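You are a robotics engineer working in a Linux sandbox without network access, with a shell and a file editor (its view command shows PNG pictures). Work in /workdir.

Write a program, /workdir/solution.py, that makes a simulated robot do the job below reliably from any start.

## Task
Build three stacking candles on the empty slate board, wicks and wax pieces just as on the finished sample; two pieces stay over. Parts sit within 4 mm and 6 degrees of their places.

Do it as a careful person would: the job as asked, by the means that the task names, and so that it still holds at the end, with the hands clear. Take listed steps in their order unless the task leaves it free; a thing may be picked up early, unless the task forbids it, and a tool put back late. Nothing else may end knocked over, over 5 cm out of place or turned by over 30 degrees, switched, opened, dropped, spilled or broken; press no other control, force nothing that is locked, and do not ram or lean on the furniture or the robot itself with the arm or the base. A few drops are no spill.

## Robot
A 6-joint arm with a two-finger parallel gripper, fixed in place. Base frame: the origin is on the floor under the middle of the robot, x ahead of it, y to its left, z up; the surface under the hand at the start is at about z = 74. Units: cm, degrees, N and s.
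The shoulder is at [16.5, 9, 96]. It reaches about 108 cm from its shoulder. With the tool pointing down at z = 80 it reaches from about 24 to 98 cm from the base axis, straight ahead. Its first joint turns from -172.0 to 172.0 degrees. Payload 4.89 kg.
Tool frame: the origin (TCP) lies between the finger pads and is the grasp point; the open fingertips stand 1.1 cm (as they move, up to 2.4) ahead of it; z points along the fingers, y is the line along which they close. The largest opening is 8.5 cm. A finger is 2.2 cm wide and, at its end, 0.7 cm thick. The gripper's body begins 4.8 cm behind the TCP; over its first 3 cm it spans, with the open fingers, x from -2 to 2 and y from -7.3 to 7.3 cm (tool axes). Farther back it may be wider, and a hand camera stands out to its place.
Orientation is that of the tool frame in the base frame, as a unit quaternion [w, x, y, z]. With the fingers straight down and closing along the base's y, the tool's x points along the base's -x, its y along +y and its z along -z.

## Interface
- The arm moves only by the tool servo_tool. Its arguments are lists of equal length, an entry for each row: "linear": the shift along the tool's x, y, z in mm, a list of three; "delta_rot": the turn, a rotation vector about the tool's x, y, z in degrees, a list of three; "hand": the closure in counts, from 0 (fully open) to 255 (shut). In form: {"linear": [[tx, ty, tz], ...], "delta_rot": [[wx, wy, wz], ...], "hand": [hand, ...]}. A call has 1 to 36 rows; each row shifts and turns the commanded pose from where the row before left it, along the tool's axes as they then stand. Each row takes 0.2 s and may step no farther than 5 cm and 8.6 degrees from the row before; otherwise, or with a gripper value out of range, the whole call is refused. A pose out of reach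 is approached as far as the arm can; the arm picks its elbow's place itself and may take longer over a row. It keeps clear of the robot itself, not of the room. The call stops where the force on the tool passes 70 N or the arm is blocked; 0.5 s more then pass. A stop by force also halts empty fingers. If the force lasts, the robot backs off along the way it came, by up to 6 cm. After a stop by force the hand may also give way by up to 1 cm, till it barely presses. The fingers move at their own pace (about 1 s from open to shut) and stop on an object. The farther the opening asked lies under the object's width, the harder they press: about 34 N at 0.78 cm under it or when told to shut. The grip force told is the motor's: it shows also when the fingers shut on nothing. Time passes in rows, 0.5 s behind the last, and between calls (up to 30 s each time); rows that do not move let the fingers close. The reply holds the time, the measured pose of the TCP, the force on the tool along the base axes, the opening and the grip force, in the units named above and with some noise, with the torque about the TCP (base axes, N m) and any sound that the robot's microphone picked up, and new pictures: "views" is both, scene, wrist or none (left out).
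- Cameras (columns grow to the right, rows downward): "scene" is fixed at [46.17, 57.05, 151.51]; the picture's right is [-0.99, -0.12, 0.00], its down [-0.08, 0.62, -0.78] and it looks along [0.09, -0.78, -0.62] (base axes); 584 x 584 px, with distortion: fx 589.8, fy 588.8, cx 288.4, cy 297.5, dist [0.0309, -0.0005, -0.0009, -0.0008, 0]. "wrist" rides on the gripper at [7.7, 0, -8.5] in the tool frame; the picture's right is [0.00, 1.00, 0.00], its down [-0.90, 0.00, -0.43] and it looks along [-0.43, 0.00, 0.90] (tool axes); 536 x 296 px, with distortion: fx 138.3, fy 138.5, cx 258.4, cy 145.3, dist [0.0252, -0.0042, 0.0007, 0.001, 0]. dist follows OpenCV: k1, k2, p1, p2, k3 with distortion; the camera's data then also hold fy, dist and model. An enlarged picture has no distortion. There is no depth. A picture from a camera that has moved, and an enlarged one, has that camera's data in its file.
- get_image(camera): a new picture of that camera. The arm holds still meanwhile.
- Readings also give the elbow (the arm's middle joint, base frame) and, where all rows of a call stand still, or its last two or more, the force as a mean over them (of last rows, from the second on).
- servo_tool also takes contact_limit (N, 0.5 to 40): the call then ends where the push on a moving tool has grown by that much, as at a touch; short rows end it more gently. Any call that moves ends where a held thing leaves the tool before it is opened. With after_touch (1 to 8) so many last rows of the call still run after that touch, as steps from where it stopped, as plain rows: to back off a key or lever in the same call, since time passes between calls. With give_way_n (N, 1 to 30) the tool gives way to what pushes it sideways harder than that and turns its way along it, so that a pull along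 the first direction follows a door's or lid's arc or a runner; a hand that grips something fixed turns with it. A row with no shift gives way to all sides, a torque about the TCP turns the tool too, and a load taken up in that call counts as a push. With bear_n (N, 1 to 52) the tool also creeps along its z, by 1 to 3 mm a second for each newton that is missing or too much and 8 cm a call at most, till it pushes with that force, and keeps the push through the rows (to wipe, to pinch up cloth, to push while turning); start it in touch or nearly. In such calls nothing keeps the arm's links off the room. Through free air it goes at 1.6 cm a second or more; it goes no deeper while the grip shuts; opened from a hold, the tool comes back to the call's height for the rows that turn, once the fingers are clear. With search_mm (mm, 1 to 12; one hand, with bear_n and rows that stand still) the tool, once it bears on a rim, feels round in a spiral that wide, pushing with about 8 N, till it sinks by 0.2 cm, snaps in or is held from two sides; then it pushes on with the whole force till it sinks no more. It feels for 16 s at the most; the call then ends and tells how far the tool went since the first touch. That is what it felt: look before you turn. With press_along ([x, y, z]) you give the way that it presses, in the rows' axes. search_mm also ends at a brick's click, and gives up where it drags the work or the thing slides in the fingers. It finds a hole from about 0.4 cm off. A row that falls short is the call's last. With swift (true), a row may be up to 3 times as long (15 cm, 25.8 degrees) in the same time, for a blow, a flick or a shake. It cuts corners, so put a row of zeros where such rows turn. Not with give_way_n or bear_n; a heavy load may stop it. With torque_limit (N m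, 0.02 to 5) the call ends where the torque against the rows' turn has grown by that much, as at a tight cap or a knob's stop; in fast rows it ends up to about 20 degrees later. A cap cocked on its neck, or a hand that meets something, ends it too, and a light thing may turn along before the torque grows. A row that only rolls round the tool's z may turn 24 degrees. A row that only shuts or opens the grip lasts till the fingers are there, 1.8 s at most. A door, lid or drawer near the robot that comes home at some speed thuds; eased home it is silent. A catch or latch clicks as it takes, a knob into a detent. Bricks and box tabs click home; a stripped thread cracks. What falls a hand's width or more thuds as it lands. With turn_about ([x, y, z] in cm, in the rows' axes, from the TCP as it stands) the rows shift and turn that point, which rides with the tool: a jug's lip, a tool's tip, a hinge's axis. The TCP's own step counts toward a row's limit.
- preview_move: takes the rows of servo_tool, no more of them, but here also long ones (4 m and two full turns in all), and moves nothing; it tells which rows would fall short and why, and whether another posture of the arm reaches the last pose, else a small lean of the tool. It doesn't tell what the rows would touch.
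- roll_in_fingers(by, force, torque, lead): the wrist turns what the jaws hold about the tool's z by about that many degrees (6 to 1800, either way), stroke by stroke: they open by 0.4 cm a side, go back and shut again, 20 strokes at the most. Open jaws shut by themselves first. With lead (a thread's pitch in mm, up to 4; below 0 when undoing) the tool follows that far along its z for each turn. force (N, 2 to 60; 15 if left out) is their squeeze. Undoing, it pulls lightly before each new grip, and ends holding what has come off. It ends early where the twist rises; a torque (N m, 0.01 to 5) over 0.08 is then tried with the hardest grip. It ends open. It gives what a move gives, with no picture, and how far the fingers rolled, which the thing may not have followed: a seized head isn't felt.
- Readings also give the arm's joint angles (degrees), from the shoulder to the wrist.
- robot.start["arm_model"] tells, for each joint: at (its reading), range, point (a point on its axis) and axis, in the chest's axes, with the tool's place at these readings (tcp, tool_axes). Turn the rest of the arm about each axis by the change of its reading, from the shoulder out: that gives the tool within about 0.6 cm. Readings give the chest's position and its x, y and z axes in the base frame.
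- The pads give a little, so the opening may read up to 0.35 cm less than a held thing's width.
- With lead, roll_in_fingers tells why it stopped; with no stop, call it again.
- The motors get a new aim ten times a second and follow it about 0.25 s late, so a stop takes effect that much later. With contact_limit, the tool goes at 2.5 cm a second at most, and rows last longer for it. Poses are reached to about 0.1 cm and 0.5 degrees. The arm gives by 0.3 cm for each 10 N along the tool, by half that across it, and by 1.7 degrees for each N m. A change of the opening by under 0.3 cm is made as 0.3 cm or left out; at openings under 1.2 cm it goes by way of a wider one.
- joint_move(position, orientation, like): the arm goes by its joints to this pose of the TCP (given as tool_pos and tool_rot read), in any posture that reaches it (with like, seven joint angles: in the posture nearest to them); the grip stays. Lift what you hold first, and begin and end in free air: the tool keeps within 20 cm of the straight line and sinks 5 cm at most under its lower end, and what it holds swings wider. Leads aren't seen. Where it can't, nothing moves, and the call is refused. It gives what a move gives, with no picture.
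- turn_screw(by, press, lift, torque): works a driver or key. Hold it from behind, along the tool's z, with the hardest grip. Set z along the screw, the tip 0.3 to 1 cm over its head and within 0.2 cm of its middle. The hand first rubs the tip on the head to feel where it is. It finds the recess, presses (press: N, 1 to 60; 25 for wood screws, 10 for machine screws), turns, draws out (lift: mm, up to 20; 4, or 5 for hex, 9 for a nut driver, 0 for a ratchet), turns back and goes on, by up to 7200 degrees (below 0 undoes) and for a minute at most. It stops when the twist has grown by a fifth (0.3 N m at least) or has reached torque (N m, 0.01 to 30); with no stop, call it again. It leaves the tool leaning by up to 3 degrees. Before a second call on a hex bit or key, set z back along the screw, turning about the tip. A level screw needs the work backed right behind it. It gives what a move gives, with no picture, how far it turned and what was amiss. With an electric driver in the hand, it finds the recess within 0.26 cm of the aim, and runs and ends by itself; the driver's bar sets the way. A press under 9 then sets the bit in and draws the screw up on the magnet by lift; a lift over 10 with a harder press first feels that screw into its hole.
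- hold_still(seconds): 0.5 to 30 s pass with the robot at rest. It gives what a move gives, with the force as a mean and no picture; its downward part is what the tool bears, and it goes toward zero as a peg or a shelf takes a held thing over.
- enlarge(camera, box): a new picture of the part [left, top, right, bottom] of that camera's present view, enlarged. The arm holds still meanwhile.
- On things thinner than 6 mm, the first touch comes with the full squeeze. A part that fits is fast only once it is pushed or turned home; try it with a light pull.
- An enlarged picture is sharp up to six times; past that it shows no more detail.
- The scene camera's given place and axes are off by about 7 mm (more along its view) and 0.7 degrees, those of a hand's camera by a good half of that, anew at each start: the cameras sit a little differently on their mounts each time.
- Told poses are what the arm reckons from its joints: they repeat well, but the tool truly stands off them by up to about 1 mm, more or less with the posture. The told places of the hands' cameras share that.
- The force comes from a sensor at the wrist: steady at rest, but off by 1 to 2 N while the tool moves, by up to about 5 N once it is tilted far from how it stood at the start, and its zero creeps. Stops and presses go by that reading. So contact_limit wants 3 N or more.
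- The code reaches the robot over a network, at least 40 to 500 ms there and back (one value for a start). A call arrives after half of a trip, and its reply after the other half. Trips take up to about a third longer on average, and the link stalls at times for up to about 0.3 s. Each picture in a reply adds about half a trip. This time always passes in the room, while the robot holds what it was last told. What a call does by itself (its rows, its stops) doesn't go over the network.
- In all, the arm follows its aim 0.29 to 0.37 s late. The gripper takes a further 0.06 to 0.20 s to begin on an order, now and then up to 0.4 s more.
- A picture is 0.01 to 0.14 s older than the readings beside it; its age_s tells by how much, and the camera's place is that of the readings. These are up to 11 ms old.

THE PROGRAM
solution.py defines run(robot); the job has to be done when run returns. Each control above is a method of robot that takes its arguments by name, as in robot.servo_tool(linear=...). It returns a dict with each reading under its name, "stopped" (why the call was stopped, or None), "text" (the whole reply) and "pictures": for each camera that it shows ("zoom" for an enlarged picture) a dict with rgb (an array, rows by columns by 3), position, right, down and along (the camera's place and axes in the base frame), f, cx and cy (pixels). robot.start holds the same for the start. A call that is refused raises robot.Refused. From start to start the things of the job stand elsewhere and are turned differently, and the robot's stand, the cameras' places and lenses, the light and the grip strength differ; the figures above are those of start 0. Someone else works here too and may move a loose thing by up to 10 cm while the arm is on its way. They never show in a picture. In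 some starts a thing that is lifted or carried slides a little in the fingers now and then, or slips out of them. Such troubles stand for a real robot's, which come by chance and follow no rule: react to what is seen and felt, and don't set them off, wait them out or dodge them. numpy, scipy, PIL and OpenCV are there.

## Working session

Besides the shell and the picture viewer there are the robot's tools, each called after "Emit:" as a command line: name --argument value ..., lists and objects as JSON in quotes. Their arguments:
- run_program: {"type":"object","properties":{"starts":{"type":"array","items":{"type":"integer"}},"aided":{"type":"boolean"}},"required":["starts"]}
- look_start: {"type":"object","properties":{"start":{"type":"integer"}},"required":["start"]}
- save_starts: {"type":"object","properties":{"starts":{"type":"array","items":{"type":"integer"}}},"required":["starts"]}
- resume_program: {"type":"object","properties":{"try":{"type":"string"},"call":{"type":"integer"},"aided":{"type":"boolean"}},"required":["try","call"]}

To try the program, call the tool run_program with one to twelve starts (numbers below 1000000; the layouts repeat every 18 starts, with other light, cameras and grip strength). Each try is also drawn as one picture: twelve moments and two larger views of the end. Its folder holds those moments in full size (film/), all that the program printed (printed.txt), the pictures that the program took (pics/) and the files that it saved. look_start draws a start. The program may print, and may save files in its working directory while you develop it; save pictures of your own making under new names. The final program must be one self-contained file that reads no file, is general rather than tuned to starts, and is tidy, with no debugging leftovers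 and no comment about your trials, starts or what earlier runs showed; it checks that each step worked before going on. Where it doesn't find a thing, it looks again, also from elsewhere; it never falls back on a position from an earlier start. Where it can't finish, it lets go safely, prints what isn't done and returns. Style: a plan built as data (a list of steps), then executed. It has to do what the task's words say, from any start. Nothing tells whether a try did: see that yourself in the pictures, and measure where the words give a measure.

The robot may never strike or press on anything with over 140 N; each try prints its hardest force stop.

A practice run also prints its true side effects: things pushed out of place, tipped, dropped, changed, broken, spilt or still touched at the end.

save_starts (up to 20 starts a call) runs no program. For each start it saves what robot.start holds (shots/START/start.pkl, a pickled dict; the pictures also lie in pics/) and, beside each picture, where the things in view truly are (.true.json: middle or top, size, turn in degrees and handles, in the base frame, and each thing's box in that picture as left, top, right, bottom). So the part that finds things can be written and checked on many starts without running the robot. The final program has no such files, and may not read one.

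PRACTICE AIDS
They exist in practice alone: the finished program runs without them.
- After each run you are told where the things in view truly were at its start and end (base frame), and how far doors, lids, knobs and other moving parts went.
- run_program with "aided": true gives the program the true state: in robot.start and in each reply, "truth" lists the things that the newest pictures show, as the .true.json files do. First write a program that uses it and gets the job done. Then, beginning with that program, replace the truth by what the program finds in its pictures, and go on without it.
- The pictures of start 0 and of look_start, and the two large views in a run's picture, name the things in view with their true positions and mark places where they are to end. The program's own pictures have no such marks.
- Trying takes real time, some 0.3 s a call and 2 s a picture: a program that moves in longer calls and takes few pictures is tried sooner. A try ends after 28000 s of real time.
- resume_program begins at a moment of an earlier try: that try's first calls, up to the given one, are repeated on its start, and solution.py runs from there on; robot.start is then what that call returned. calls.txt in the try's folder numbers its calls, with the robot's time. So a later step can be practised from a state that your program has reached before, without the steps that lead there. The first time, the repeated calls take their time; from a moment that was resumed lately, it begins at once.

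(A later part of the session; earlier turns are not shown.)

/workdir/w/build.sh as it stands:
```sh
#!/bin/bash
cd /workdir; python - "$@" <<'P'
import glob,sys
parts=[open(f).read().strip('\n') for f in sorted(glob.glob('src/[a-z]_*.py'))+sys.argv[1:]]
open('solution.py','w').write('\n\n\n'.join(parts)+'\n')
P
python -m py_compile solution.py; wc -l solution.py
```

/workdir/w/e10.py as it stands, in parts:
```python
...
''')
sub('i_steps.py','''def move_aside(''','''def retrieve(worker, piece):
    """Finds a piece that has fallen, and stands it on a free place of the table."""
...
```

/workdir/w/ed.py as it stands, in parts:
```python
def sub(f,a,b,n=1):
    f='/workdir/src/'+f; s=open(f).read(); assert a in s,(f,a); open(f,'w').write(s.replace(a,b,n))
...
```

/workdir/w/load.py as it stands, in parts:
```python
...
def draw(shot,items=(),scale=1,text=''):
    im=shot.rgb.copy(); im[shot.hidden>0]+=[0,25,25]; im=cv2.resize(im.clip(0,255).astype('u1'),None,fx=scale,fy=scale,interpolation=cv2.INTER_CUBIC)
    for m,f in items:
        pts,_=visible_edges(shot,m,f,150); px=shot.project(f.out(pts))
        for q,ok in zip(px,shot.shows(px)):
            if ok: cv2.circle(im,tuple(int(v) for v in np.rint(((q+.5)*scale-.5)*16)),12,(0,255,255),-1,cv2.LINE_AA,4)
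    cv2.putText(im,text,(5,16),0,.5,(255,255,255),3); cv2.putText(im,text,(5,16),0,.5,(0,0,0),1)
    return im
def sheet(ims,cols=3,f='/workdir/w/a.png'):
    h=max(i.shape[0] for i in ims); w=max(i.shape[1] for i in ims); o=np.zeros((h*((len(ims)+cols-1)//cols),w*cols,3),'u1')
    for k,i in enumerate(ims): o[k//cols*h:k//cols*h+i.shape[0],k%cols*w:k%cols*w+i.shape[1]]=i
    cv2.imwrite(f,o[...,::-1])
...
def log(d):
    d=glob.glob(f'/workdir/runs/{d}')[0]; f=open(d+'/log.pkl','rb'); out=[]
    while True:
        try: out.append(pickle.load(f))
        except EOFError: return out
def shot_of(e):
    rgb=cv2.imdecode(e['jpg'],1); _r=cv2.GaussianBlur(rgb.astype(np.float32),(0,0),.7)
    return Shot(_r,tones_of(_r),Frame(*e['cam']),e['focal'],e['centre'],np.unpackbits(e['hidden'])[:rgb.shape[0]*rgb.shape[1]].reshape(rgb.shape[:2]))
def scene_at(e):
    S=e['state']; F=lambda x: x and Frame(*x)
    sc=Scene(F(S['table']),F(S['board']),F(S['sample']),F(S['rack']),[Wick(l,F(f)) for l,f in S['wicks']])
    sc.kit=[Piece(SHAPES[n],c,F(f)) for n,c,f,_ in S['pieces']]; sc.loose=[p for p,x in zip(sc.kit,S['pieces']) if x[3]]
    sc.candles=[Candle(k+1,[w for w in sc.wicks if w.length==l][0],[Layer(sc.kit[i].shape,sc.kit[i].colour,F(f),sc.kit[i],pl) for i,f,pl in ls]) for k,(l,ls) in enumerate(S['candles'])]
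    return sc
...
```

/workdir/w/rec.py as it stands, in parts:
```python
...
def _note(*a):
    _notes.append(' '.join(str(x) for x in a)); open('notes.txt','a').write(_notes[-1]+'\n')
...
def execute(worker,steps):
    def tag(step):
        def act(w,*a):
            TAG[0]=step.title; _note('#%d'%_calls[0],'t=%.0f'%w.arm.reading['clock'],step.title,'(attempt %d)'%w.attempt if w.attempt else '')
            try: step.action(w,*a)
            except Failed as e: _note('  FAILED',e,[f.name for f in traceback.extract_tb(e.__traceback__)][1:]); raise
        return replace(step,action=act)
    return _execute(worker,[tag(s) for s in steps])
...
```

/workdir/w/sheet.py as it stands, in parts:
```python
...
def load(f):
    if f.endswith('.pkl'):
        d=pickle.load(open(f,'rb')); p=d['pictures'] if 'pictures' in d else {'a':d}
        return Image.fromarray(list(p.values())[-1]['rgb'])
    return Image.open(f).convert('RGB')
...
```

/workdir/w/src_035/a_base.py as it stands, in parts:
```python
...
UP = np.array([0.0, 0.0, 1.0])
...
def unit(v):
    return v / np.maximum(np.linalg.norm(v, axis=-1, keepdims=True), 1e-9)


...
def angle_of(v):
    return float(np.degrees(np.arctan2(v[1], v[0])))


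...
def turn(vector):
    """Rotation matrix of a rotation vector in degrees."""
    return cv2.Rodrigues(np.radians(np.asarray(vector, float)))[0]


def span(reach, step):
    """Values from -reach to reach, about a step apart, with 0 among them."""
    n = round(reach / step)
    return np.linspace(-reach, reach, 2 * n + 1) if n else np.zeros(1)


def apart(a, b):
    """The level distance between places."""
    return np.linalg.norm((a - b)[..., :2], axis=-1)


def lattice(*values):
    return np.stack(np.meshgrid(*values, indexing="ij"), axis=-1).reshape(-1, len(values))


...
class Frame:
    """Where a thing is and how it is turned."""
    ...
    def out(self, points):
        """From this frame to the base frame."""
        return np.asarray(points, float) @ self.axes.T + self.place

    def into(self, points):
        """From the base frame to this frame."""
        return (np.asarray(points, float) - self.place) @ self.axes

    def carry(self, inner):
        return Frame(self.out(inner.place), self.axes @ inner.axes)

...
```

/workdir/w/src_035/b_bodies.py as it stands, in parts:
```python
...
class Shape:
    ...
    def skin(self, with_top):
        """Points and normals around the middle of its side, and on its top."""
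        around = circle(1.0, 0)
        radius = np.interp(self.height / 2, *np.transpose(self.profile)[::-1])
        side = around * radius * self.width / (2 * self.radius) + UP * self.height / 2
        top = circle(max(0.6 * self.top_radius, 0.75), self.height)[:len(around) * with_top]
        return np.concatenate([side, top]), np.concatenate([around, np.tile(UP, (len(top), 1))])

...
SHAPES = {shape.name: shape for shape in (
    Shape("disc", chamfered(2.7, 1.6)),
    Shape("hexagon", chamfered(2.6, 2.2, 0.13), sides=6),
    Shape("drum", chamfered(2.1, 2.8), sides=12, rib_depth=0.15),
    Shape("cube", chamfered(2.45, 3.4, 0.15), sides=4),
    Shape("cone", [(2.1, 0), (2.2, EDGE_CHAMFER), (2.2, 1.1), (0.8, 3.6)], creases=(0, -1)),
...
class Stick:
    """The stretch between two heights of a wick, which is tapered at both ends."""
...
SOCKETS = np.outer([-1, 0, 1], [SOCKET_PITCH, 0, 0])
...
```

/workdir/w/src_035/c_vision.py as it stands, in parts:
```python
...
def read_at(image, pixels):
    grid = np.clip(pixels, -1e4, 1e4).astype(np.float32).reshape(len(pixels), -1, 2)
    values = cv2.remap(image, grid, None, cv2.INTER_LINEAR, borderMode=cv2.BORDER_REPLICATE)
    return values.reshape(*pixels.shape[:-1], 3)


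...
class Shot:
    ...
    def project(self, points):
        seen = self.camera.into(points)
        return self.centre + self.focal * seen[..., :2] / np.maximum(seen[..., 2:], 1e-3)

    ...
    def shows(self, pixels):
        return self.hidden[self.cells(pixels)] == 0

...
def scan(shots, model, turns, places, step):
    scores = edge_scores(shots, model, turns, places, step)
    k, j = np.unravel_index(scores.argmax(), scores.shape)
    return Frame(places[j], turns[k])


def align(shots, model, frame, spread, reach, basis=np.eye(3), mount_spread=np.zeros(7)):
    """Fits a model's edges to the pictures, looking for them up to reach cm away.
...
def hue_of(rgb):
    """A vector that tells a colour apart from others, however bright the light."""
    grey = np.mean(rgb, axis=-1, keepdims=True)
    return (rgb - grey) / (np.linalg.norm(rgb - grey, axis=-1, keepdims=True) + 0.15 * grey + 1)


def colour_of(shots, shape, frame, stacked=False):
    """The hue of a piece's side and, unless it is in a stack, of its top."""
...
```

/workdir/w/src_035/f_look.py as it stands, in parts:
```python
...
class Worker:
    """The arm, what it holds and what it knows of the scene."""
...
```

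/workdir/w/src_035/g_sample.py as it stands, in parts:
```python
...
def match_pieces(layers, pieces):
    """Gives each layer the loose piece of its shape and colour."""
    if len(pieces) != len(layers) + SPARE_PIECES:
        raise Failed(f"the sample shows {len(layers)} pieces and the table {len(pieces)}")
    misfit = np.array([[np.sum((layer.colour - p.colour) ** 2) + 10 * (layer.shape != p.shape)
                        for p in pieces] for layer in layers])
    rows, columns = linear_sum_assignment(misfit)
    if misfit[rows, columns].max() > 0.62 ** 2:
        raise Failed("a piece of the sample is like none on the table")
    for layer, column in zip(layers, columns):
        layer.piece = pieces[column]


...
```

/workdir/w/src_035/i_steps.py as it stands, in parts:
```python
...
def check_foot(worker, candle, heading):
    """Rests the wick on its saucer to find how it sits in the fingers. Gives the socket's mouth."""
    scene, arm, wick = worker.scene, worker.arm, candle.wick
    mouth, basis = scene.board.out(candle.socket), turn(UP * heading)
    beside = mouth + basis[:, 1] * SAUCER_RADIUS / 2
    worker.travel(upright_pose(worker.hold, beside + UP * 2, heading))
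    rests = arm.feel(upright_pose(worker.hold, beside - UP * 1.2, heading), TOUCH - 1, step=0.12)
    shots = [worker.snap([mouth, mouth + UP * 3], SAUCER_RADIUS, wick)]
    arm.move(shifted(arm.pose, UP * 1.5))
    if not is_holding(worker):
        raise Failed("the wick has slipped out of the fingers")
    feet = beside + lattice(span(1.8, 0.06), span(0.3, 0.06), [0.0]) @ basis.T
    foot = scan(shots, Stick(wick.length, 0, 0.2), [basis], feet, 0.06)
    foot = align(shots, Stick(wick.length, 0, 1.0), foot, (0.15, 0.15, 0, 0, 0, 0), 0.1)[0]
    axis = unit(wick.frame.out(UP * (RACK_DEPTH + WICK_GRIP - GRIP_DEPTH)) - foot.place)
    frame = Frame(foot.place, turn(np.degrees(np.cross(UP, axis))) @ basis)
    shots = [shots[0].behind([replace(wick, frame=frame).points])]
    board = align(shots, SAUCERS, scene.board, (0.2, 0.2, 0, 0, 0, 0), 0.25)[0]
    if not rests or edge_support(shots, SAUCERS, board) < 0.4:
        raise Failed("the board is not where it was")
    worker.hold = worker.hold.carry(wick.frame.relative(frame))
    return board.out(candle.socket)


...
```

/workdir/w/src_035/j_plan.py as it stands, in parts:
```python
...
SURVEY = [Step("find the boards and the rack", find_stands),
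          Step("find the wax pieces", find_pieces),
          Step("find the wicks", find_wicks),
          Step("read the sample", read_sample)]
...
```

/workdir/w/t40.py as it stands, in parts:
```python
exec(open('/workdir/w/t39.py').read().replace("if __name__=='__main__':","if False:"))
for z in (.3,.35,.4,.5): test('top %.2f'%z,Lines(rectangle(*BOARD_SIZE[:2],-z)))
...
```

```bash
cd /workdir && for d in 006_start10 019_start11 021_start3012 030_start6008; do echo == $d; grep -h -B3 "left the tool" runs/$d/notes.txt runs/$d/printed.txt 2>/dev/null | cut -c1-220 | head -6; done; for d in 030_start6009 030_start6014 033_start8026 030_start6016; do echo == $d; grep -h "stand the wick\|check_foot\|close_on take_wick" runs/$d/notes.txt | cut -c1-160; done
```

```text
== 006_start10
move [ 54.13 -55.49  79.29] err [ 0.    0.   -0.04] [0. 0. 0.] F [0.3, 0.4, -1.0] w 4.88 142.0 ['mean force']
grip 4.6 4.88 8.2 [0.2, 0.3, -1.6] 143.6
move [ 50.55 -52.    82.29] err [ 0.13 -0.16  0.03] [-0.11 -0.22 -0.07] F [3.9, -4.8, -2.2] w 4.85 145.2 ['mean force']
STOP stopped in row 5: the held thing left the tool; the commanded pose is now the measured one
== 019_start11
    align take_piece pic 219 hexagon [-0.02  0.04  0.04] rot [ 0.   0.  -0.2]
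    edge_support take_piece pic 219 hexagon 0.80
    close_on take_piece pic 219 width 4.51 pose [ 20.51 -83.41  76.68 -46.73  34.96]
  #637 ['follow', 'move', 'take_piece', 'thread'] STOP stopped in row 6: the held thing left the tool; the commanded pose is now the measured one [20.48, -83.39, 81.63] [0.1, -0.6, 0.4] 3.37 []
  FAILED the hand did not arrive (stopped in row 6: the held thing left the tool; the commanded pose is now the measured one) ['thread', 'take_piece', 'move']
--
== 021_start3012
    align take_piece pic 120 drum [-0.05  0.04  0.05] rot [ 0.   0.  -0.1]
    edge_support take_piece pic 120 drum 0.68
    close_on take_piece pic 120 width 4.03 pose [ 63.41  -8.26  76.66 -45.1   35.01]
  #308 ['follow', 'move', 'travel', 'slip_on'] STOP stopped in row 5: the held thing left the tool; the commanded pose is now the measured one [60.38, -21.14, 87.91] [-0.2, 0.4, 1.2] 2.88 []
  FAILED the hand did not arrive (stopped in row 5: the held thing left the tool; the commanded pose is now the measured one) ['thread', 'slip_on', 'travel', 'move']
--
== 030_start6008
    align take_piece pic 193 disc [ 0.09 -0.1  -0.14] rot [0. 0. 0.]
    edge_support take_piece pic 193 disc 0.67
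    close_on take_piece pic 193 width 5.24 pose [ 98.73 -31.45  76.53 -44.95  34.88]
  #556 ['follow', 'move', 'travel', 'slip_on'] STOP stopped in row 7: the held thing left the tool; the commanded pose is now the measured one [80.2, -40.8, 89.8] [-0.7, -0.7, 0.9] 4.28 []
  FAILED the hand did not arrive (stopped in row 7: the held thing left the tool; the commanded pose is now the measured one) ['thread', 'slip_on', 'travel', 'move']
--
== 030_start6009
#143 t=247 stand the wick of candle 3 
    close_on take_wick pic 83 width 0.60 pose [ 75.36 -26.89  81.15 -45.15  34.81]
  #154 ['follow', 'feel', 'check_foot', 'check_foot'] STOP stopped in row 20: the force on the tool changed by as much as was asked; the commanded pose now lies
    align check_foot pic 84 Stick [0.01 0.01 0.  ] rot [0. 0. 0.]
    align check_foot pic 84 Lines [-0.01  0.01  0.  ] rot [0. 0. 0.]
    edge_support check_foot pic 84 Lines 0.63
    check_foot pic 84 [ 0.05 -0.02 -0.1 ] lean 36.3
#169 t=297 stand the wick of candle 1 
    close_on take_wick pic 89 width 0.60 pose [ 78.5  -30.82  81.19 -44.76  34.72]
  #180 ['follow', 'feel', 'check_foot', 'check_foot'] STOP stopped in row 21: the force on the tool changed by as much as was asked; the commanded pose now lies
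    align check_foot pic 90 Stick [ 0.02 -0.04  0.  ] rot [0. 0. 0.]
    align check_foot pic 90 Lines [-0.05  0.06  0.  ] rot [0. 0. 0.]
    edge_support check_foot pic 90 Lines 0.72
    check_foot pic 90 [ 1.84  0.07 -0.08] lean 14.0
  #190 ['follow', 'feel', 'check_foot', 'check_foot'] STOP stopped in row 24: the force on the tool changed by as much as was asked; the commanded pose now lies
    align check_foot pic 91 Stick [-0.03 -0.01  0.  ] rot [0. 0. 0.]
    align check_foot pic 91 Lines [-0.03  0.01  0.  ] rot [0. 0. 0.]
    edge_support check_foot pic 91 Lines 0.60
    check_foot pic 91 [-1.78 -0.06  0.67] lean 39.8
#205 t=369 stand the wick of candle 2 
    close_on take_wick pic 96 width 0.60 pose [ 81.45 -34.56  81.16 -45.04  34.92]
  #216 ['follow', 'feel', 'check_foot', 'check_foot'] STOP stopped in row 19: the force on the tool changed by as much as was asked; the commanded pose now lies
    align check_foot pic 97 Stick [ 0.05 -0.05  0.  ] rot [0. 0. 0.]
    align check_foot pic 97 Lines [ 0.09 -0.13  0.  ] rot [0. 0. 0.]
    edge_support check_foot pic 97 Lines 0.73
    check_foot pic 97 [-0.03 -0.   -0.09] lean 35.3
== 030_start6014
#141 t=205 stand the wick of candle 3 
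    close_on take_wick pic 81 width 0.59 pose [ 61.02 -25.42  81.14 -44.97  34.64]
  #149 ['follow', 'feel', 'check_foot', 'check_foot'] STOP stopped in row 21: the force on the tool changed by as much as was asked; the commanded pose now lies
    align check_foot pic 82 Stick [-0.   -0.01  0.  ] rot [0. 0. 0.]
    align check_foot pic 82 Lines [-0.09  0.11  0.  ] rot [0. 0. 0.]
    edge_support check_foot pic 82 Lines 0.75
    check_foot pic 82 [0.04 0.01 0.03] lean 36.2
#164 t=246 stand the wick of candle 1 
    close_on take_wick pic 87 width 0.59 pose [ 64.21 -29.38  81.14 -44.9   34.9 ]
  #173 ['follow', 'feel', 'check_foot', 'check_foot'] STOP stopped in row 20: the force on the tool changed by as much as was asked; the commanded pose now lies
    align check_foot pic 88 Stick [ 0.05 -0.06  0.  ] rot [0. 0. 0.]
    align check_foot pic 88 Lines [0.03 0.04 0.  ] rot [0. 0. 0.]
    edge_support check_foot pic 88 Lines 0.70
    check_foot pic 88 [-0.04  0.02  0.01] lean 37.4
#188 t=287 stand the wick of candle 2 
    close_on take_wick pic 93 width 0.59 pose [ 67.22 -33.11  81.12 -45.04  34.59]
  #197 ['follow', 'feel', 'check_foot', 'check_foot'] STOP stopped in row 20: the force on the tool changed by as much as was asked; the commanded pose now lies
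    align check_foot pic 94 Stick [ 0.04 -0.01  0.  ] rot [0. 0. 0.]
    align check_foot pic 94 Lines [0.06 0.   0.  ] rot [0. 0. 0.]
    edge_support check_foot pic 94 Lines 0.74
    check_foot pic 94 [ 1.76 -0.01  0.  ] lean 12.5
  #205 ['follow', 'feel', 'check_foot', 'check_foot'] STOP stopped in row 24: the force on the tool changed by as much as was asked; the commanded pose now lies
    align check_foot pic 95 Stick [-0.01  0.02  0.  ] rot [0. 0. 0.]
    align check_foot pic 95 Lines [ 0.1 -0.1  0. ] rot [0. 0. 0.]
    edge_support check_foot pic 95 Lines 0.55
    check_foot pic 95 [-1.73  0.04  0.61] lean 37.3
== 033_start8026
#140 t=214 stand the wick of candle 3 
    close_on take_wick pic 81 width 0.60 pose [ 76.53 -26.9   81.07 -44.97  34.98]
  #151 ['follow', 'feel', 'check_foot', 'check_foot'] STOP stopped in row 16: the force on the tool changed by as much as was asked; the commanded pose now lies
    align check_foot pic 82 Stick [0.01 0.01 0.  ] rot [0. 0. 0.]
    align check_foot pic 82 Lines [ 0.02 -0.02  0.  ] rot [0. 0. 0.]
    edge_support check_foot pic 82 Lines 0.90
    check_foot pic 82 [ 0.07 -0.06 -0.55] lean 36.4
#165 t=261 stand the wick of candle 1 
    close_on take_wick pic 87 width 0.60 pose [ 80.33 -30.33  81.12 -45.02  34.92]
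  #176 ['follow', 'feel', 'check_foot', 'check_foot'] STOP stopped in row 22: the force on the tool changed by as much as was asked; the commanded pose now lies
    align check_foot pic 88 Stick [ 0.01 -0.05  0.  ] rot [0. 0. 0.]
    align check_foot pic 88 Lines [0.02 0.03 0.  ] rot [0. 0. 0.]
    edge_support check_foot pic 88 Lines 0.87
    check_foot pic 88 [-0.29 -0.05  0.05] lean 40.9
#191 t=310 stand the wick of candle 2 
    close_on take_wick pic 93 width 0.60 pose [ 83.94 -33.46  81.1  -44.66  35.03]
  #202 ['follow', 'feel', 'check_foot', 'check_foot'] STOP stopped in row 20: the force on the tool changed by as much as was asked; the commanded pose now lies
    align check_foot pic 94 Stick [ 0.03 -0.04  0.  ] rot [0. 0. 0.]
    align check_foot pic 94 Lines [0.01 0.03 0.  ] rot [0. 0. 0.]
    edge_support check_foot pic 94 Lines 0.91
    check_foot pic 94 [-0.27 -0.02  0.03] lean 38.5
== 030_start6016
#159 t=269 stand the wick of candle 3 
    close_on take_wick pic 84 width 0.60 pose [ 74.41 -17.2   81.16 -45.    34.68]
  #170 ['follow', 'feel', 'check_foot', 'check_foot'] STOP stopped in row 21: the force on the tool changed by as much as was asked; the commanded pose now lies
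    align check_foot pic 85 Stick [ 0.   -0.02  0.  ] rot [0. 0. 0.]
    align check_foot pic 85 Lines [-0.01  0.01  0.  ] rot [0. 0. 0.]
    edge_support check_foot pic 85 Lines 0.75
    check_foot pic 85 [-0.1   0.02 -0.07] lean 38.0
#185 t=318 stand the wick of candle 1 
    close_on take_wick pic 90 width 0.60 pose [ 77.5  -21.12  81.13 -45.41  35.05]
  #196 ['follow', 'feel', 'check_foot', 'check_foot'] STOP stopped in row 15: the force on the tool changed by as much as was asked; the commanded pose now lies
    align check_foot pic 91 Stick [0.01 0.01 0.  ] rot [0. 0. 0.]
    align check_foot pic 91 Lines [ 0.04 -0.04  0.  ] rot [0. 0. 0.]
    edge_support check_foot pic 91 Lines 0.71
    check_foot pic 91 [-0.28  0.   -0.63] lean 40.6
#211 t=362 stand the wick of candle 2 
    close_on take_wick pic 96 width 0.60 pose [ 80.43 -24.9   81.1  -44.78  35.11]
  #222 ['follow', 'feel', 'check_foot', 'check_foot'] STOP stopped in row 20: the force on the tool changed by as much as was asked; the commanded pose now lies
    align check_foot pic 97 Stick [0.02 0.01 0.  ] rot [0. 0. 0.]
    align check_foot pic 97 Lines [ 0.03 -0.02  0.  ] rot [0. 0. 0.]
    edge_support check_foot pic 97 Lines 0.72
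    check_foot pic 97 [ 0.09 -0.   -0.08] lean 34.2
```

```bash
cd /workdir && cat > w/t44.py <<'EOF'
exec(open('/workdir/w/load.py').read())
R=[]
for d in sorted(glob.glob('/workdir/runs/0[23]*/log.pkl')):
    fh=open(d,'rb')
    try:
      while True:
        e=pickle.load(fh)
        if 'state' not in e or e['tag'].startswith('put'): break
        if 'check_foot' in e['by'][:2] and e['state']['hold']: e['run']=d.split('/')[3]; R.append(e)
    except EOFError: pass
pickle.dump(R,open('/workdir/w/feet2.pkl','wb'))
ims=[]
for e in R:
    if (e['run'],e['n']) in (('030_start6009',90),('030_start6014',94),('030_start6014',88)):
        f=Frame(*e['tool']).carry(Frame(*e['state']['hold'])); ims.append(draw(shot_of(e),[(Stick(e['state']['held'],0,1.0),f)],1,e['run']))
fs=sorted(glob.glob('/workdir/runs/035_start10024/pics/*_zoom.png'),key=lambda f:int(f.split('/')[-1].split('_')[0]))
ims+=[cv2.imread(f)[...,::-1] for f in fs[60:63]]+[cv2.imread(f)[...,::-1] for f in fs[63:68:2]]
sheet(ims,3)
EOF
python w/t44.py; grep -h "check_foot pic .* lean" runs/0[23]*/notes.txt | grep -v "Stick\|Lines" | awk '{print $NF}' | sort -n | tr '\n' ' '; sed -n '/^def scan/,/^def locate/p' src/c_vision.py; sed -n '/^def hue_of/,/^def shows_hole/p' src/c_vision.py
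```

```text
12.5 14.0 31.1 31.6 32.1 32.2 32.3 33.4 33.4 33.6 33.6 33.7 33.8 33.8 34.0 34.0 34.0 34.0 34.1 34.2 34.2 34.3 34.4 34.4 34.4 34.5 34.5 34.5 34.6 34.7 34.8 34.8 34.8 34.8 34.9 34.9 34.9 35.0 35.1 35.2 35.3 35.3 35.3 35.3 35.3 35.4 35.4 35.5 35.5 35.5 35.5 35.6 35.6 35.6 35.6 35.6 35.7 35.7 35.8 35.8 35.8 35.8 35.8 35.9 35.9 36.0 36.0 36.0 36.0 36.0 36.2 36.2 36.2 36.3 36.3 36.3 36.3 36.3 36.3 36.4 36.4 36.4 36.4 36.4 36.5 36.5 36.5 36.5 36.6 36.6 36.6 36.6 36.7 36.7 36.7 36.7 36.8 36.8 36.8 36.8 36.9 36.9 36.9 36.9 36.9 37.0 37.0 37.0 37.0 37.1 37.1 37.2 37.2 37.2 37.2 37.2 37.2 37.2 37.3 37.3 37.3 37.3 37.4 37.4 37.4 37.4 37.4 37.5 37.7 37.7 37.8 37.8 37.8 37.9 38.0 38.5 38.6 39.8 40.6 40.9 def scan(shots, model, turns, places, step):
    scores = edge_scores(shots, model, turns, places, step)
    k, j = np.unravel_index(scores.argmax(), scores.shape)
    return Frame(places[j], turns[k])


def align(shots, model, frame, spread, reach, basis=np.eye(3), mount_spread=np.zeros(7)):
    """Fits a model's edges to the pictures, looking for them up to reach cm away.

    spread tells how far the frame may be off: along and about the axes of basis. mount_spread
    tells the same of the camera. Gives the frame and the correction of the camera's mount.
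    """
    spreads = np.array([*spread, *mount_spread], float)
    free = np.flatnonzero(spreads)
    change = np.zeros(len(spreads))

    def moved(x):
        return Frame(frame.place + basis @ x[:3], turn(basis @ x[3:6]) @ frame.axes)

    def misfit(x, matches):
        now = moved(x)
        return np.concatenate([((shot.corrected(x[6:]).project(now.out(points)) - pixels) * normals)
                               .sum(-1) for shot, points, pixels, normals in matches])

    for radius in np.geomspace(max(2.0, reach * shots[0].pixels_per_cm(frame.place)), 2.0, 6):
        matches, trust = [], []
        for shot in shots:
            view = shot.corrected(change[6:])
            points, normals = visible_edges(view, model, moved(change))
            pixels = view.project(moved(change).out(points))
            offset, strength = nearest_edges(view, pixels, normals, radius)
            matches.append((shot, points, pixels + offset[:, None] * normals, normals))
            trust.append(strength ** 2 / (strength ** 2 + 16))
        for _ in range(3):
            error = misfit(change, matches)
            slopes = np.stack([misfit(change + 1e-3 * np.eye(len(change))[k], matches) - error
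                               for k in free], axis=1) * 1e3
            weight = np.concatenate(trust) / (1 + (error / (0.35 * radius)) ** 2) ** 2 / radius ** 2
            prior = 1 / spreads[free] ** 2
            change[free] -= np.linalg.solve((slopes.T * weight) @ slopes + np.diag(prior),
                                            (slopes.T * weight) @ error + prior * change[free])
    return moved(change), change[6:]


def locate(shots, model, frame, reach, swing):
def hue_of(rgb):
    """A vector that tells a colour apart from others, however bright the light."""
    grey = np.mean(rgb, axis=-1, keepdims=True)
    return (rgb - grey) / (np.linalg.norm(rgb - grey, axis=-1, keepdims=True) + 0.15 * grey + 1)


def colour_of(shots, shape, frame, stacked=False):
    """The hue of a piece's side and, unless it is in a stack, of its top."""
    points, normals = shape.skin(with_top=not stacked)
    colours = []
    for shot in shots:
        pixels = shot.project(frame.out(points))
        facing = (normals * unit(frame.into(shot.camera.place) - points)).sum(axis=1)
        usable = shot.shows(pixels) & (facing > 0.8 * facing.max())
        colours.append(read_at(shot.rgb, pixels)[usable])
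    colours = np.concatenate(colours)
    return hue_of(np.median(colours, axis=0)) if len(colours) else np.zeros(3)


def shows_hole(shots, shape, frame):
```

View /workdir/w/a.png

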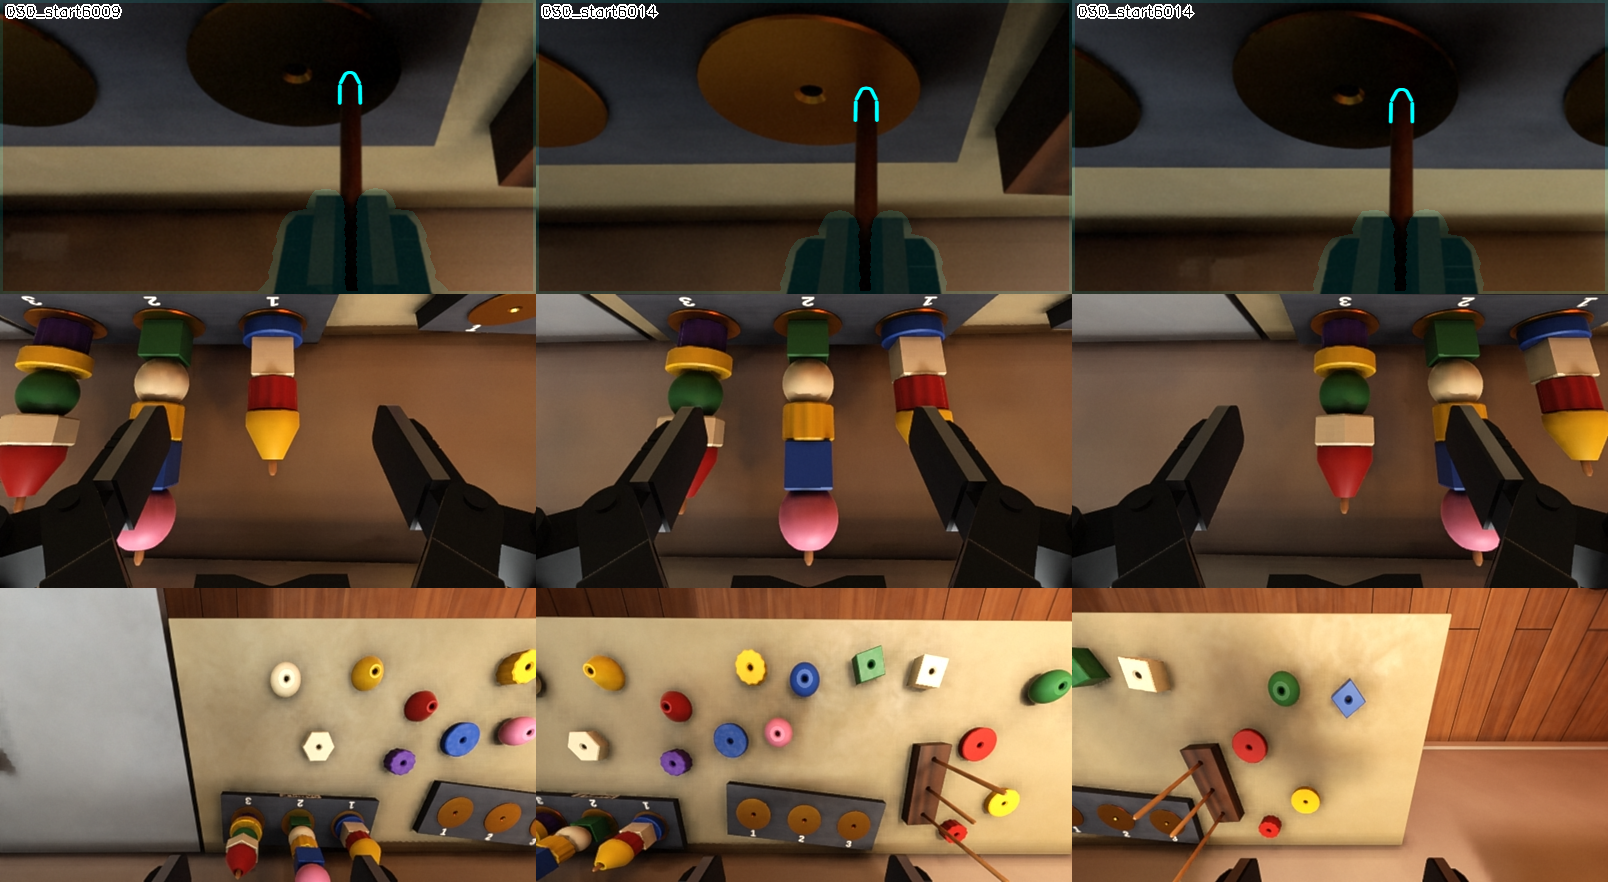

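```bash
cd /workdir && cat > w/t45.py <<'EOF'
exec(open('/workdir/w/load.py').read())
R=pickle.load(open('/workdir/w/feet2.pkl','rb')); out={r:[] for r in (1.8,1.2,1.0,.8)}
for e in R:
    tool=Frame(*e['tool']); f=tool.carry(Frame(*e['state']['hold'])); L=e['state']['held']
    h=angle_of(-tool.axes[:,0]); basis=turn(UP*h); mouth=e['target'][0]; beside=mouth+basis[:,1]*1.59; shots=[shot_of(e)]
    for r in out:
        feet=beside+lattice(span(r,.06),span(.3,.06),[0.])@basis.T
        foot=scan(shots,Stick(L,0,.2),[basis],feet,.06); foot=align(shots,Stick(L,0,1.0),foot,(.15,.15,0,0,0,0),.1)[0]
        out[r].append(((foot.place-beside)@basis)[0])
for r,v in out.items(): v=np.sort(v); print(r,v[:5],v[-5:])
EOF
python w/t45.py
cat > w/survey.py <<'EOF'
_mp=match_pieces
def match_pieces(layers,pieces):
    M=np.array([[np.linalg.norm(l.colour-p.colour)+3*(l.shape!=p.shape) for p in pieces] for l in layers])
    _note('MATCH',[(l.shape.name,round(float(m.min()),2)) for l,m in zip(layers,M)]); _note('PIECES',[(p.shape.name,p.frame.place[:2].round().tolist(),p.colour.round(2).tolist()) for p in pieces]); _note('LAYERS',[(l.shape.name,l.colour.round(2).tolist()) for l in layers])
    return _mp(layers,pieces)
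def run(robot):
    execute(Worker(robot),SURVEY)
EOF
w/build.sh w/rec.py w/survey.py
```

```text
1.8 [-1.81 -1.76 -0.31 -0.3  -0.24] [0.23 0.26 0.28 0.28 0.3 ]
1.2 [-0.9  -0.31 -0.3  -0.24 -0.16] [0.26 0.28 0.28 0.3  0.39]
1.0 [-0.9  -0.31 -0.3  -0.24 -0.16] [0.26 0.28 0.28 0.3  0.39]
0.8 [-0.31 -0.3  -0.24 -0.16 -0.15] [0.26 0.28 0.28 0.3  0.38]
2258 solution.py
```

Emit:
run_program --starts '[10024]'

```text
start 10024: the program ran to its end; ended at 302 s after 185 calls; force stops 0; side effects: none; picture: runs/036_start10024/film.png
truly, at the start (base frame, cm): slate candle board middle [70.4, -50.5, 75.2], turned 38.0 degrees; short wooden wick middle [80.9, -30.9, 81.9], turned -132.0 degrees; blue wax disc middle [51.8, -49.2, 74.8], turned 62.0 degrees; cream wax cube middle [66.0, -21.4, 75.7], turned -98.0 degrees; red ribbed wax drum middle [93.1, -31.7, 75.4], turned -125.0 degrees; yellow wax cone middle [33.0, -54.7, 75.8], turned -106.0 degrees; long wooden wick middle [84.7, -33.7, 84.7], turned -132.0 degrees; green wax cube middle [59.5, -26.9, 75.7], turned -162.0 degrees; cream wax ball middle [25.0, -64.0, 75.9], turned -129.0 degrees; yellow ribbed wax drum middle [47.9, -38.9, 75.4], turned -117.0 degrees; blue wax cube middle [87.4, -3.9, 75.7], turned 129.0 degrees; pink wax ball middle [56.5, -42.5, 75.9], turned -176.0 degrees; medium wooden wick middle [77.2, -27.6, 83.2], turned -132.0 degrees; purple ribbed wax drum middle [47.5, -58.4, 75.4], turned -130.0 degrees; yellow wax disc middle [94.3, -21.9, 74.8], turned -113.0 degrees; green wax ball middle [80.3, -9.5, 75.9], turned 45.0 degrees
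truly, at the end (base frame, cm): slate candle board middle [70.4, -50.5, 75.2], turned 38.0 degrees; short wooden wick middle [80.9, -30.9, 81.9], turned -132.0 degrees; blue wax disc middle [51.8, -49.2, 74.8], turned 62.0 degrees; cream wax cube middle [66.0, -21.4, 75.7], turned -98.0 degrees; red ribbed wax drum middle [93.1, -31.7, 75.4], turned -125.0 degrees; yellow wax cone middle [33.0, -54.7, 75.8], turned -106.0 degrees; long wooden wick middle [84.7, -33.7, 84.7], turned -132.0 degrees; green wax cube middle [59.5, -26.9, 75.7], turned -162.0 degrees; cream wax ball middle [25.0, -64.0, 75.9], turned -129.0 degrees; yellow ribbed wax drum middle [47.9, -38.9, 75.4], turned -117.0 degrees; blue wax cube middle [87.4, -3.9, 75.7], turned 129.0 degrees; pink wax ball middle [56.5, -42.5, 75.9], turned -176.0 degrees; medium wooden wick middle [77.2, -27.6, 83.2], turned -132.0 degrees; purple ribbed wax drum middle [47.5, -58.4, 75.4], turned -130.0 degrees; yellow wax disc middle [94.3, -21.9, 74.8], turned -113.0 degrees; green wax ball middle [80.3, -9.5, 75.9], turned 45.0 degrees
Trouble with 'read the sample': a piece of the sample is like none on the table.
```

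```bash
cd /workdir && grep "MATCH\|PIECES\|LAYERS" runs/036_start10024/notes.txt | cut -c1-900 | head -5; sed -n '/^def locate/,/^def hue_of/p' src/c_vision.py | head -40
```

```text
MATCH [('disc', 0.06), ('cube', 0.65), ('drum', 0.03), ('cone', 0.09), ('cube', 0.14), ('ball', 0.28), ('drum', 0.27), ('cube', 0.09), ('ball', 0.2), ('drum', 0.31), ('disc', 0.26), ('ball', 0.08), ('hexagon', 0.22), ('cone', 0.03)]
PIECES [('cone', [43.0, -51.0], [0.7099999785423279, -0.33000001311302185, -0.38999998569488525]), ('cone', [33.0, -55.0], [0.47999998927116394, 0.1899999976158142, -0.6600000262260437]), ('ball', [54.0, -34.0], [-0.4399999976158142, -0.15000000596046448, 0.5899999737739563]), ('ball', [80.0, -9.0], [-0.12999999523162842, 0.5600000023841858, -0.41999998688697815]), ('drum', [93.0, -32.0], [0.7400000095367432, -0.3199999928474426, -0.4099999964237213]), ('drum', [48.0, -39.0], [0.4099999964237213, 0.25999999046325684, -0.6700000166893005]), ('disc', [94.0, -22.0], [0.4300000071525574, 0.27000001072883606, -0.699999988079071]), ('drum', [48.0, -58.0], [0.03999999910593033, -0.5400000214576721, 0.5]), ('disc', [52.0, -49.0], [-0.46000000834465027, -0.1599999964237213, 0.6200000047683716]), ('cube', [59.0, -27.0], [-0.18000000715255737, 0.550000011920929, -0.36000001430511475]), ('hexagon', 
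LAYERS [('disc', [-0.44999998807907104, -0.20000000298023224, 0.6600000262260437]), ('cube', [0.5400000214576721, -0.009999999776482582, -0.5199999809265137]), ('drum', [0.7400000095367432, -0.3400000035762787, -0.4000000059604645]), ('cone', [0.550000011920929, 0.11999999731779099, -0.6700000166893005]), ('cube', [-0.12999999523162842, 0.6100000143051147, -0.47999998927116394]), ('ball', [0.5299999713897705, 0.009999999776482582, -0.5400000214576721]), ('drum', [0.5899999737739563, 0.05999999865889549, -0.6499999761581421]), ('cube', [-0.44999998807907104, -0.20999999344348907, 0.6600000262260437]), ('ball', [0.6700000166893005, -0.36000001430511475, -0.3100000023841858]), ('drum', [0.28999999165534973, -0.6200000047683716, 0.33000001311302185]), ('disc', [0.5899999737739563, 0.07000000029802322, -0.6499999761581421]), ('ball', [-0.17000000178813934, 0.6200000047683716, -0.4499999880790
MATCH [('disc', 0.06), ('cube', 0.58), ('drum', 0.02), ('cone', 0.08), ('cube', 0.15), ('ball', 0.35), ('drum', 0.3), ('cube', 0.1), ('ball', 0.22), ('drum', 0.38), ('disc', 0.28), ('ball', 0.09), ('hexagon', 0.22), ('cone', 0.03)]
PIECES [('cone', [43.0, -51.0], [0.7099999785423279, -0.3199999928474426, -0.38999998569488525]), ('cone', [33.0, -55.0], [0.49000000953674316, 0.17000000178813934, -0.6600000262260437]), ('ball', [54.0, -34.0], [-0.44999998807907104, -0.15000000596046448, 0.6000000238418579]), ('ball', [80.0, -9.0], [-0.12999999523162842, 0.5600000023841858, -0.4300000071525574]), ('drum', [93.0, -32.0], [0.7400000095367432, -0.3199999928474426, -0.4099999964237213]), ('drum', [48.0, -39.0], [0.38999998569488525, 0.27000001072883606, -0.6700000166893005]), ('disc', [94.0, -22.0], [0.41999998688697815, 0.2800000011920929, -0.699999988079071]), ('drum', [47.0, -58.0], [0.019999999552965164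, -0.5400000214576721, 0.5199999809265137]), ('disc', [52.0, -49.0], [-0.46000000834465027, -0.1599999964237213, 0.6200000047683716]), ('hexagon', [36.0, -67.0], [0.33000001311302185, 0.10000000149011612, -0.430000007152
def locate(shots, model, frame, reach, swing):
    """Finds a level thing that is up to reach cm and swing degrees off from this frame."""
    extent, step = abs(model.edges(UP * 50 + 20)[..., :2]).max(), np.inf
    while step > 0.2:
        step = max(reach / 5, 0.12)
        yaw_step = np.degrees(1.3 * step / extent)
        frame = scan(shots, model, [turn(UP * yaw) @ frame.axes for yaw in span(swing, yaw_step)],
                     frame.place + lattice(span(reach, step), span(reach, step), [0.0]), step)
        reach, swing = 1.5 * step, min(swing, 1.2 * yaw_step)
    return align(shots, model, frame, (0.3, 0.3, 0, 0, 0, 2 * swing), 0.2)[0]


def hue_of(rgb):
```

```bash
cd /workdir && cat > w/t46.py <<'EOF'
exec(open('/workdir/w/load.py').read())
NAMES=['blue disc','cream cube','red drum','yellow cone','green cube','cream ball','yellow drum','blue cube','pink ball','purple drum','yellow disc','green ball','cream hexagon','red cone']
out=[]
for d in sorted(glob.glob('/workdir/runs/0[23]*/log.pkl')):
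    fh=open(d,'rb'); P=[];V=[];E=None
    try:
      while True:
        e=pickle.load(fh)
        if 'state' not in e: break
        if 'find_pieces' in e['by'][:2] and e['tag']=='find the wax pieces': P.append(e)
        elif 'view_sample' in e['by'][:2]: V.append(e)
        elif 'read_turns' in e['by'][:3]: E=e; break
    except EOFError: pass
    if E is None or len(V)<5: continue
    sc=scene_at(E); S=[SHAPES[n.split()[1]] for n in NAMES]; socks=[0]*4+[1]*5+[2]*5; z=0; cols=[]
    shots=[shot_of(e) for e in V[2:5]]; sm=Frame(*V[2]['state']['sample']); raw=[]
    for k,(s,c) in enumerate(zip(S,socks)):
        if k in (0,4,9): z=0
        cols.append(colour_of([shots[c]],s,sm.carry(Frame(SOCKETS[c]+UP*z)),stacked=True)); z+=s.height
    pcs=scene_at(V[2]).kit
    views=[[e for e in P if apart(e['target'],p.frame.place)<2.5] for p in pcs]
    out.append((d.split('/')[3],np.array(cols),[(p.shape.name,p.colour,p.frame.place,p.frame.axes) for p in pcs],[[{k:e[k] for k in ('jpg','cam','focal','centre','hidden')} for e in v] for v in views]))
pickle.dump(out,open('/workdir/w/col.pkl','wb')); print(len(out))
EOF
python w/t46.py; cat > w/t47.py <<'EOF'
exec(open('/workdir/w/load.py').read())
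NAMES=['blue disc','cream cube','red drum','yellow cone','green cube','cream ball','yellow drum','blue cube','pink ball','purple drum','yellow disc','green ball','cream hexagon','red cone']
D=pickle.load(open('/workdir/w/col.pkl','rb'))
def report(name,fn):
    R=[]
    for run,cols,pcs,views in D:
        if len(pcs)!=16: continue
        pc=[fn(v,p) for v,p in zip(views,pcs)]
        M=np.array([[np.sum((c-q)**2)+10*(n.split()[1]!=p[0]) for p,q in zip(pcs,pc)] for n,c in zip(NAMES,cols)])
        r,c=linear_sum_assignment(M); base=M[r,c].sum(); alt=[]
        for i,j in zip(r,c):
            M2=M.copy(); M2[i,j]=99; alt.append(M2[linear_sum_assignment(M2)].sum()-base)
        R.append((round(float(M[r,c].max()**.5),2),NAMES[M[r,c].argmax()],round(float(min(alt)),3),NAMES[np.argmin(alt)],run[9:]))
    print(name,len(R)); print('  worst',[(a,b,e) for a,b,c,d,e in sorted(R)[::-1][:6]]); print('  margin',[(c,d,e) for a,b,c,d,e in sorted(R,key=lambda r:r[2])[:6]])
if __name__=='__main__': report('now',lambda v,p:p[1])
EOF
python w/t47.py; grep -n "def skin" -A16 src/b_bodies.py
```

```text
45:    def skin(self, with_top):
46-        """Points and normals around the middle of its side, and on its top."""
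47-        around = circle(1.0, 0)
48-        radius = np.interp(self.height / 2, *np.transpose(self.profile)[::-1])
49-        side = around * radius * self.width / (2 * self.radius) + UP * self.height / 2
50-        top = circle(max(0.6 * self.top_radius, 0.75), self.height)[:len(around) * with_top]
51-        return np.concatenate([side, top]), np.concatenate([around, np.tile(UP, (len(top), 1))])
52-
53-    def outline(self, eye):
54-        hull = silhouette(self.rings.reshape(-1, 3), eye)
55-        if self.prism or not self.sides:
56-            return hull
57-        found = [hull[abs(hull[:, 0, 2] - hull[:, 1, 2]) > 1]]
58-        for ring, outward in ((self.rings[1], -1), (self.rings[2], 1)):
59-            sight = eye - ring
60-            side_shows, cap_shows = (ring * sight)[:, :2].sum(-1) > 0, sight[:, 2] * outward > 0
61-            found.append(loop(ring)[side_shows != cap_shows])Traceback (most recent call last):
  File "/workdir/w/t46.py", line 21, in <module>
    views=[[e for e in P if apart(e['target'],p.frame.place)<2.5] for p in pcs]
                            ^^^^^^^^^^^^^^^^^^^^^^^^^^^^^^^^^^^^
ValueError: The truth value of an array with more than one element is ambiguous. Use a.any() or a.all()
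Traceback (most recent call last):
  File "/workdir/w/t47.py", line 3, in <module>
    D=pickle.load(open('/workdir/w/col.pkl','rb'))
                  ~~~~^^^^^^^^^^^^^^^^^^^^^^^^^^^
FileNotFoundError: [Errno 2] No such file or directory: '/workdir/w/col.pkl'
```

```bash
cd /workdir && sed -i "s/if apart(e\['target'\],p.frame.place)<2.5/if e['target'].size==3 and apart(e['target'],p.frame.place)<2.5/" w/t46.py && python w/t46.py && cat >> w/t47.py <<'EOF'
def mk(limit,share,mode):
    def col(shots,shape,frame):
        points, normals = shape.skin(with_top=True); colours=[]; W=[]
        for shot in shots:
            pixels = shot.project(frame.out(points)); rgb=read_at(shot.rgb,pixels)
            facing = (normals * unit(frame.into(shot.camera.place) - points)).sum(axis=1)
            usable = shot.shows(pixels) & (facing > share * facing.max())
            colours.append(rgb[usable])
        colours=np.concatenate(colours)
        if mode=='dim': colours=colours[colours.max(1)<=max(limit,np.percentile(colours.max(1),25))]
        return hue_of(np.median(colours,axis=0))
    return lambda v,p: col([shot_of(e) for e in v],SHAPES[p[0]],Frame(p[2],p[3]))
if __name__=='__main__':
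    for a in ((255,.8,''),(235,.8,'dim'),(235,.3,'dim'),(200,.3,'dim')): report(str(a),mk(*a))
EOF
time python w/t47.py
```

```text
47
now 47
  worst [(0.65, 'cream cube', '10024'), (0.56, 'purple drum', '3014'), (0.53, 'cream cube', '4005'), (0.52, 'purple drum', '4004'), (0.51, 'purple drum', '4001'), (0.5, 'purple drum', '6011')]
  margin [(0.13, 'yellow disc', '2'), (0.14, 'yellow disc', '2'), (0.15, 'yellow disc', '10024'), (0.154, 'yellow disc', '3010'), (0.155, 'yellow disc', '4008'), (0.159, 'yellow disc', '3014')]Traceback (most recent call last):
  File "/workdir/w/t47.py", line 29, in <module>
    for a in ((255,.8,''),(235,.8,'dim'),(235,.3,'dim'),(200,.3,'dim')): report(str(a),mk(*a))
                                                                         ~~~~~~^^^^^^^^^^^^^^^
  File "/workdir/w/t47.py", line 8, in report
    pc=[fn(v,p) for v,p in zip(views,pcs)]
        ~~^^^^^
  File "/workdir/w/t47.py", line 27, in <lambda>
    return lambda v,p: col([shot_of(e) for e in v],SHAPES[p[0]],Frame(p[2],p[3]))
                       ~~~^^^^^^^^^^^^^^^^^^^^^^^^^^^^^^^^^^^^^^^^^^^^^^^^^^^^^^^
  File "/workdir/w/t47.py", line 24, in col
    colours=np.concatenate(colours)
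ValueError: need at least one array to concatenate

real	0m2.264s
user	0m1.938s
sys	0m0.518s
```

```bash
cd /workdir && sed -i "s/return lambda v,p: col(\(.*\))$/return lambda v,p: col(\1) if v else p[1]/" w/t47.py && time python w/t47.py
```

```text
now 47
  worst [(0.65, 'cream cube', '10024'), (0.56, 'purple drum', '3014'), (0.53, 'cream cube', '4005'), (0.52, 'purple drum', '4004'), (0.51, 'purple drum', '4001'), (0.5, 'purple drum', '6011')]
  margin [(0.13, 'yellow disc', '2'), (0.14, 'yellow disc', '2'), (0.15, 'yellow disc', '10024'), (0.154, 'yellow disc', '3010'), (0.155, 'yellow disc', '4008'), (0.159, 'yellow disc', '3014')]
(255, 0.8, '') 47
  worst [(0.65, 'cream cube', '10024'), (0.56, 'purple drum', '3014'), (0.53, 'cream cube', '4005'), (0.52, 'purple drum', '4004'), (0.51, 'purple drum', '4001'), (0.5, 'purple drum', '6011')]
  margin [(0.13, 'yellow disc', '2'), (0.14, 'yellow disc', '2'), (0.15, 'yellow disc', '10024'), (0.154, 'yellow disc', '3010'), (0.155, 'yellow disc', '4008'), (0.159, 'yellow disc', '3014')]
(235, 0.8, 'dim') 47
  worst [(0.64, 'cream cube', '10024'), (0.56, 'purple drum', '3014'), (0.52, 'purple drum', '4004'), (0.51, 'purple drum', '4001'), (0.5, 'purple drum', '6011'), (0.49, 'purple drum', '3011')]
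  margin [(0.126, 'yellow disc', '2'), (0.141, 'yellow disc', '2'), (0.154, 'yellow disc', '3010'), (0.155, 'yellow disc', '4008'), (0.159, 'yellow disc', '3014'), (0.165, 'yellow disc', '4000')]
(235, 0.3, 'dim') 47
  worst [(0.57, 'purple drum', '3014'), (0.55, 'cream cube', '10024'), (0.51, 'purple drum', '4001'), (0.51, 'purple drum', '4004'), (0.5, 'purple drum', '6011'), (0.49, 'purple drum', '3011')]
  margin [(0.138, 'yellow disc', '2'), (0.168, 'yellow disc', '7'), (0.17, 'yellow disc', '3010'), (0.176, 'yellow disc', '6019'), (0.18, 'yellow disc', '3014'), (0.182, 'yellow disc', '6022')]
(200, 0.3, 'dim') 47
  worst [(0.67, 'blue cube', '10024'), (0.57, 'purple drum', '3014'), (0.51, 'purple drum', '4004'), (0.51, 'purple drum', '4001'), (0.5, 'purple drum', '6011'), (0.49, 'purple drum', '3011')]
  margin [(0.171, 'yellow disc', '7'), (0.185, 'yellow disc', '2'), (0.194, 'yellow disc', '2'), (0.199, 'yellow disc', '6019'), (0.202, 'yellow disc', '6023'), (0.207, 'yellow disc', '8023')]
real	1m4.673s
user	0m52.864s
sys	0m11.990s
```

```bash
cd /workdir && python - <<'EOF'
exec(open('w/ed.py').read())
sub('g_sample.py','.max() > 0.62 ** 2:','.max() > 0.85 ** 2:')
sub('i_steps.py','lattice(span(1.8, 0.06), span(0.3, 0.06), [0.0])','lattice(span(0.8, 0.06), span(0.3, 0.06), [0.0])')
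EOF
w/build.sh; python w/unused.py; awk 'length>100' solution.py | wc -l; diff w/final_035.py solution.py; cp solution.py w/final_037.py; cp -r src w/src_037; md5sum solution.py
```

```text
2176 solution.py
unused globals ['run']
0
1431c1431
<     if misfit[rows, columns].max() > 0.62 ** 2:
---
>     if misfit[rows, columns].max() > 0.85 ** 2:
1901c1901
<     feet = beside + lattice(span(1.8, 0.06), span(0.3, 0.06), [0.0]) @ basis.T
---
>     feet = beside + lattice(span(0.8, 0.06), span(0.3, 0.06), [0.0]) @ basis.T
cb80dc6f588699a46e77d569393e978c  solution.py
```

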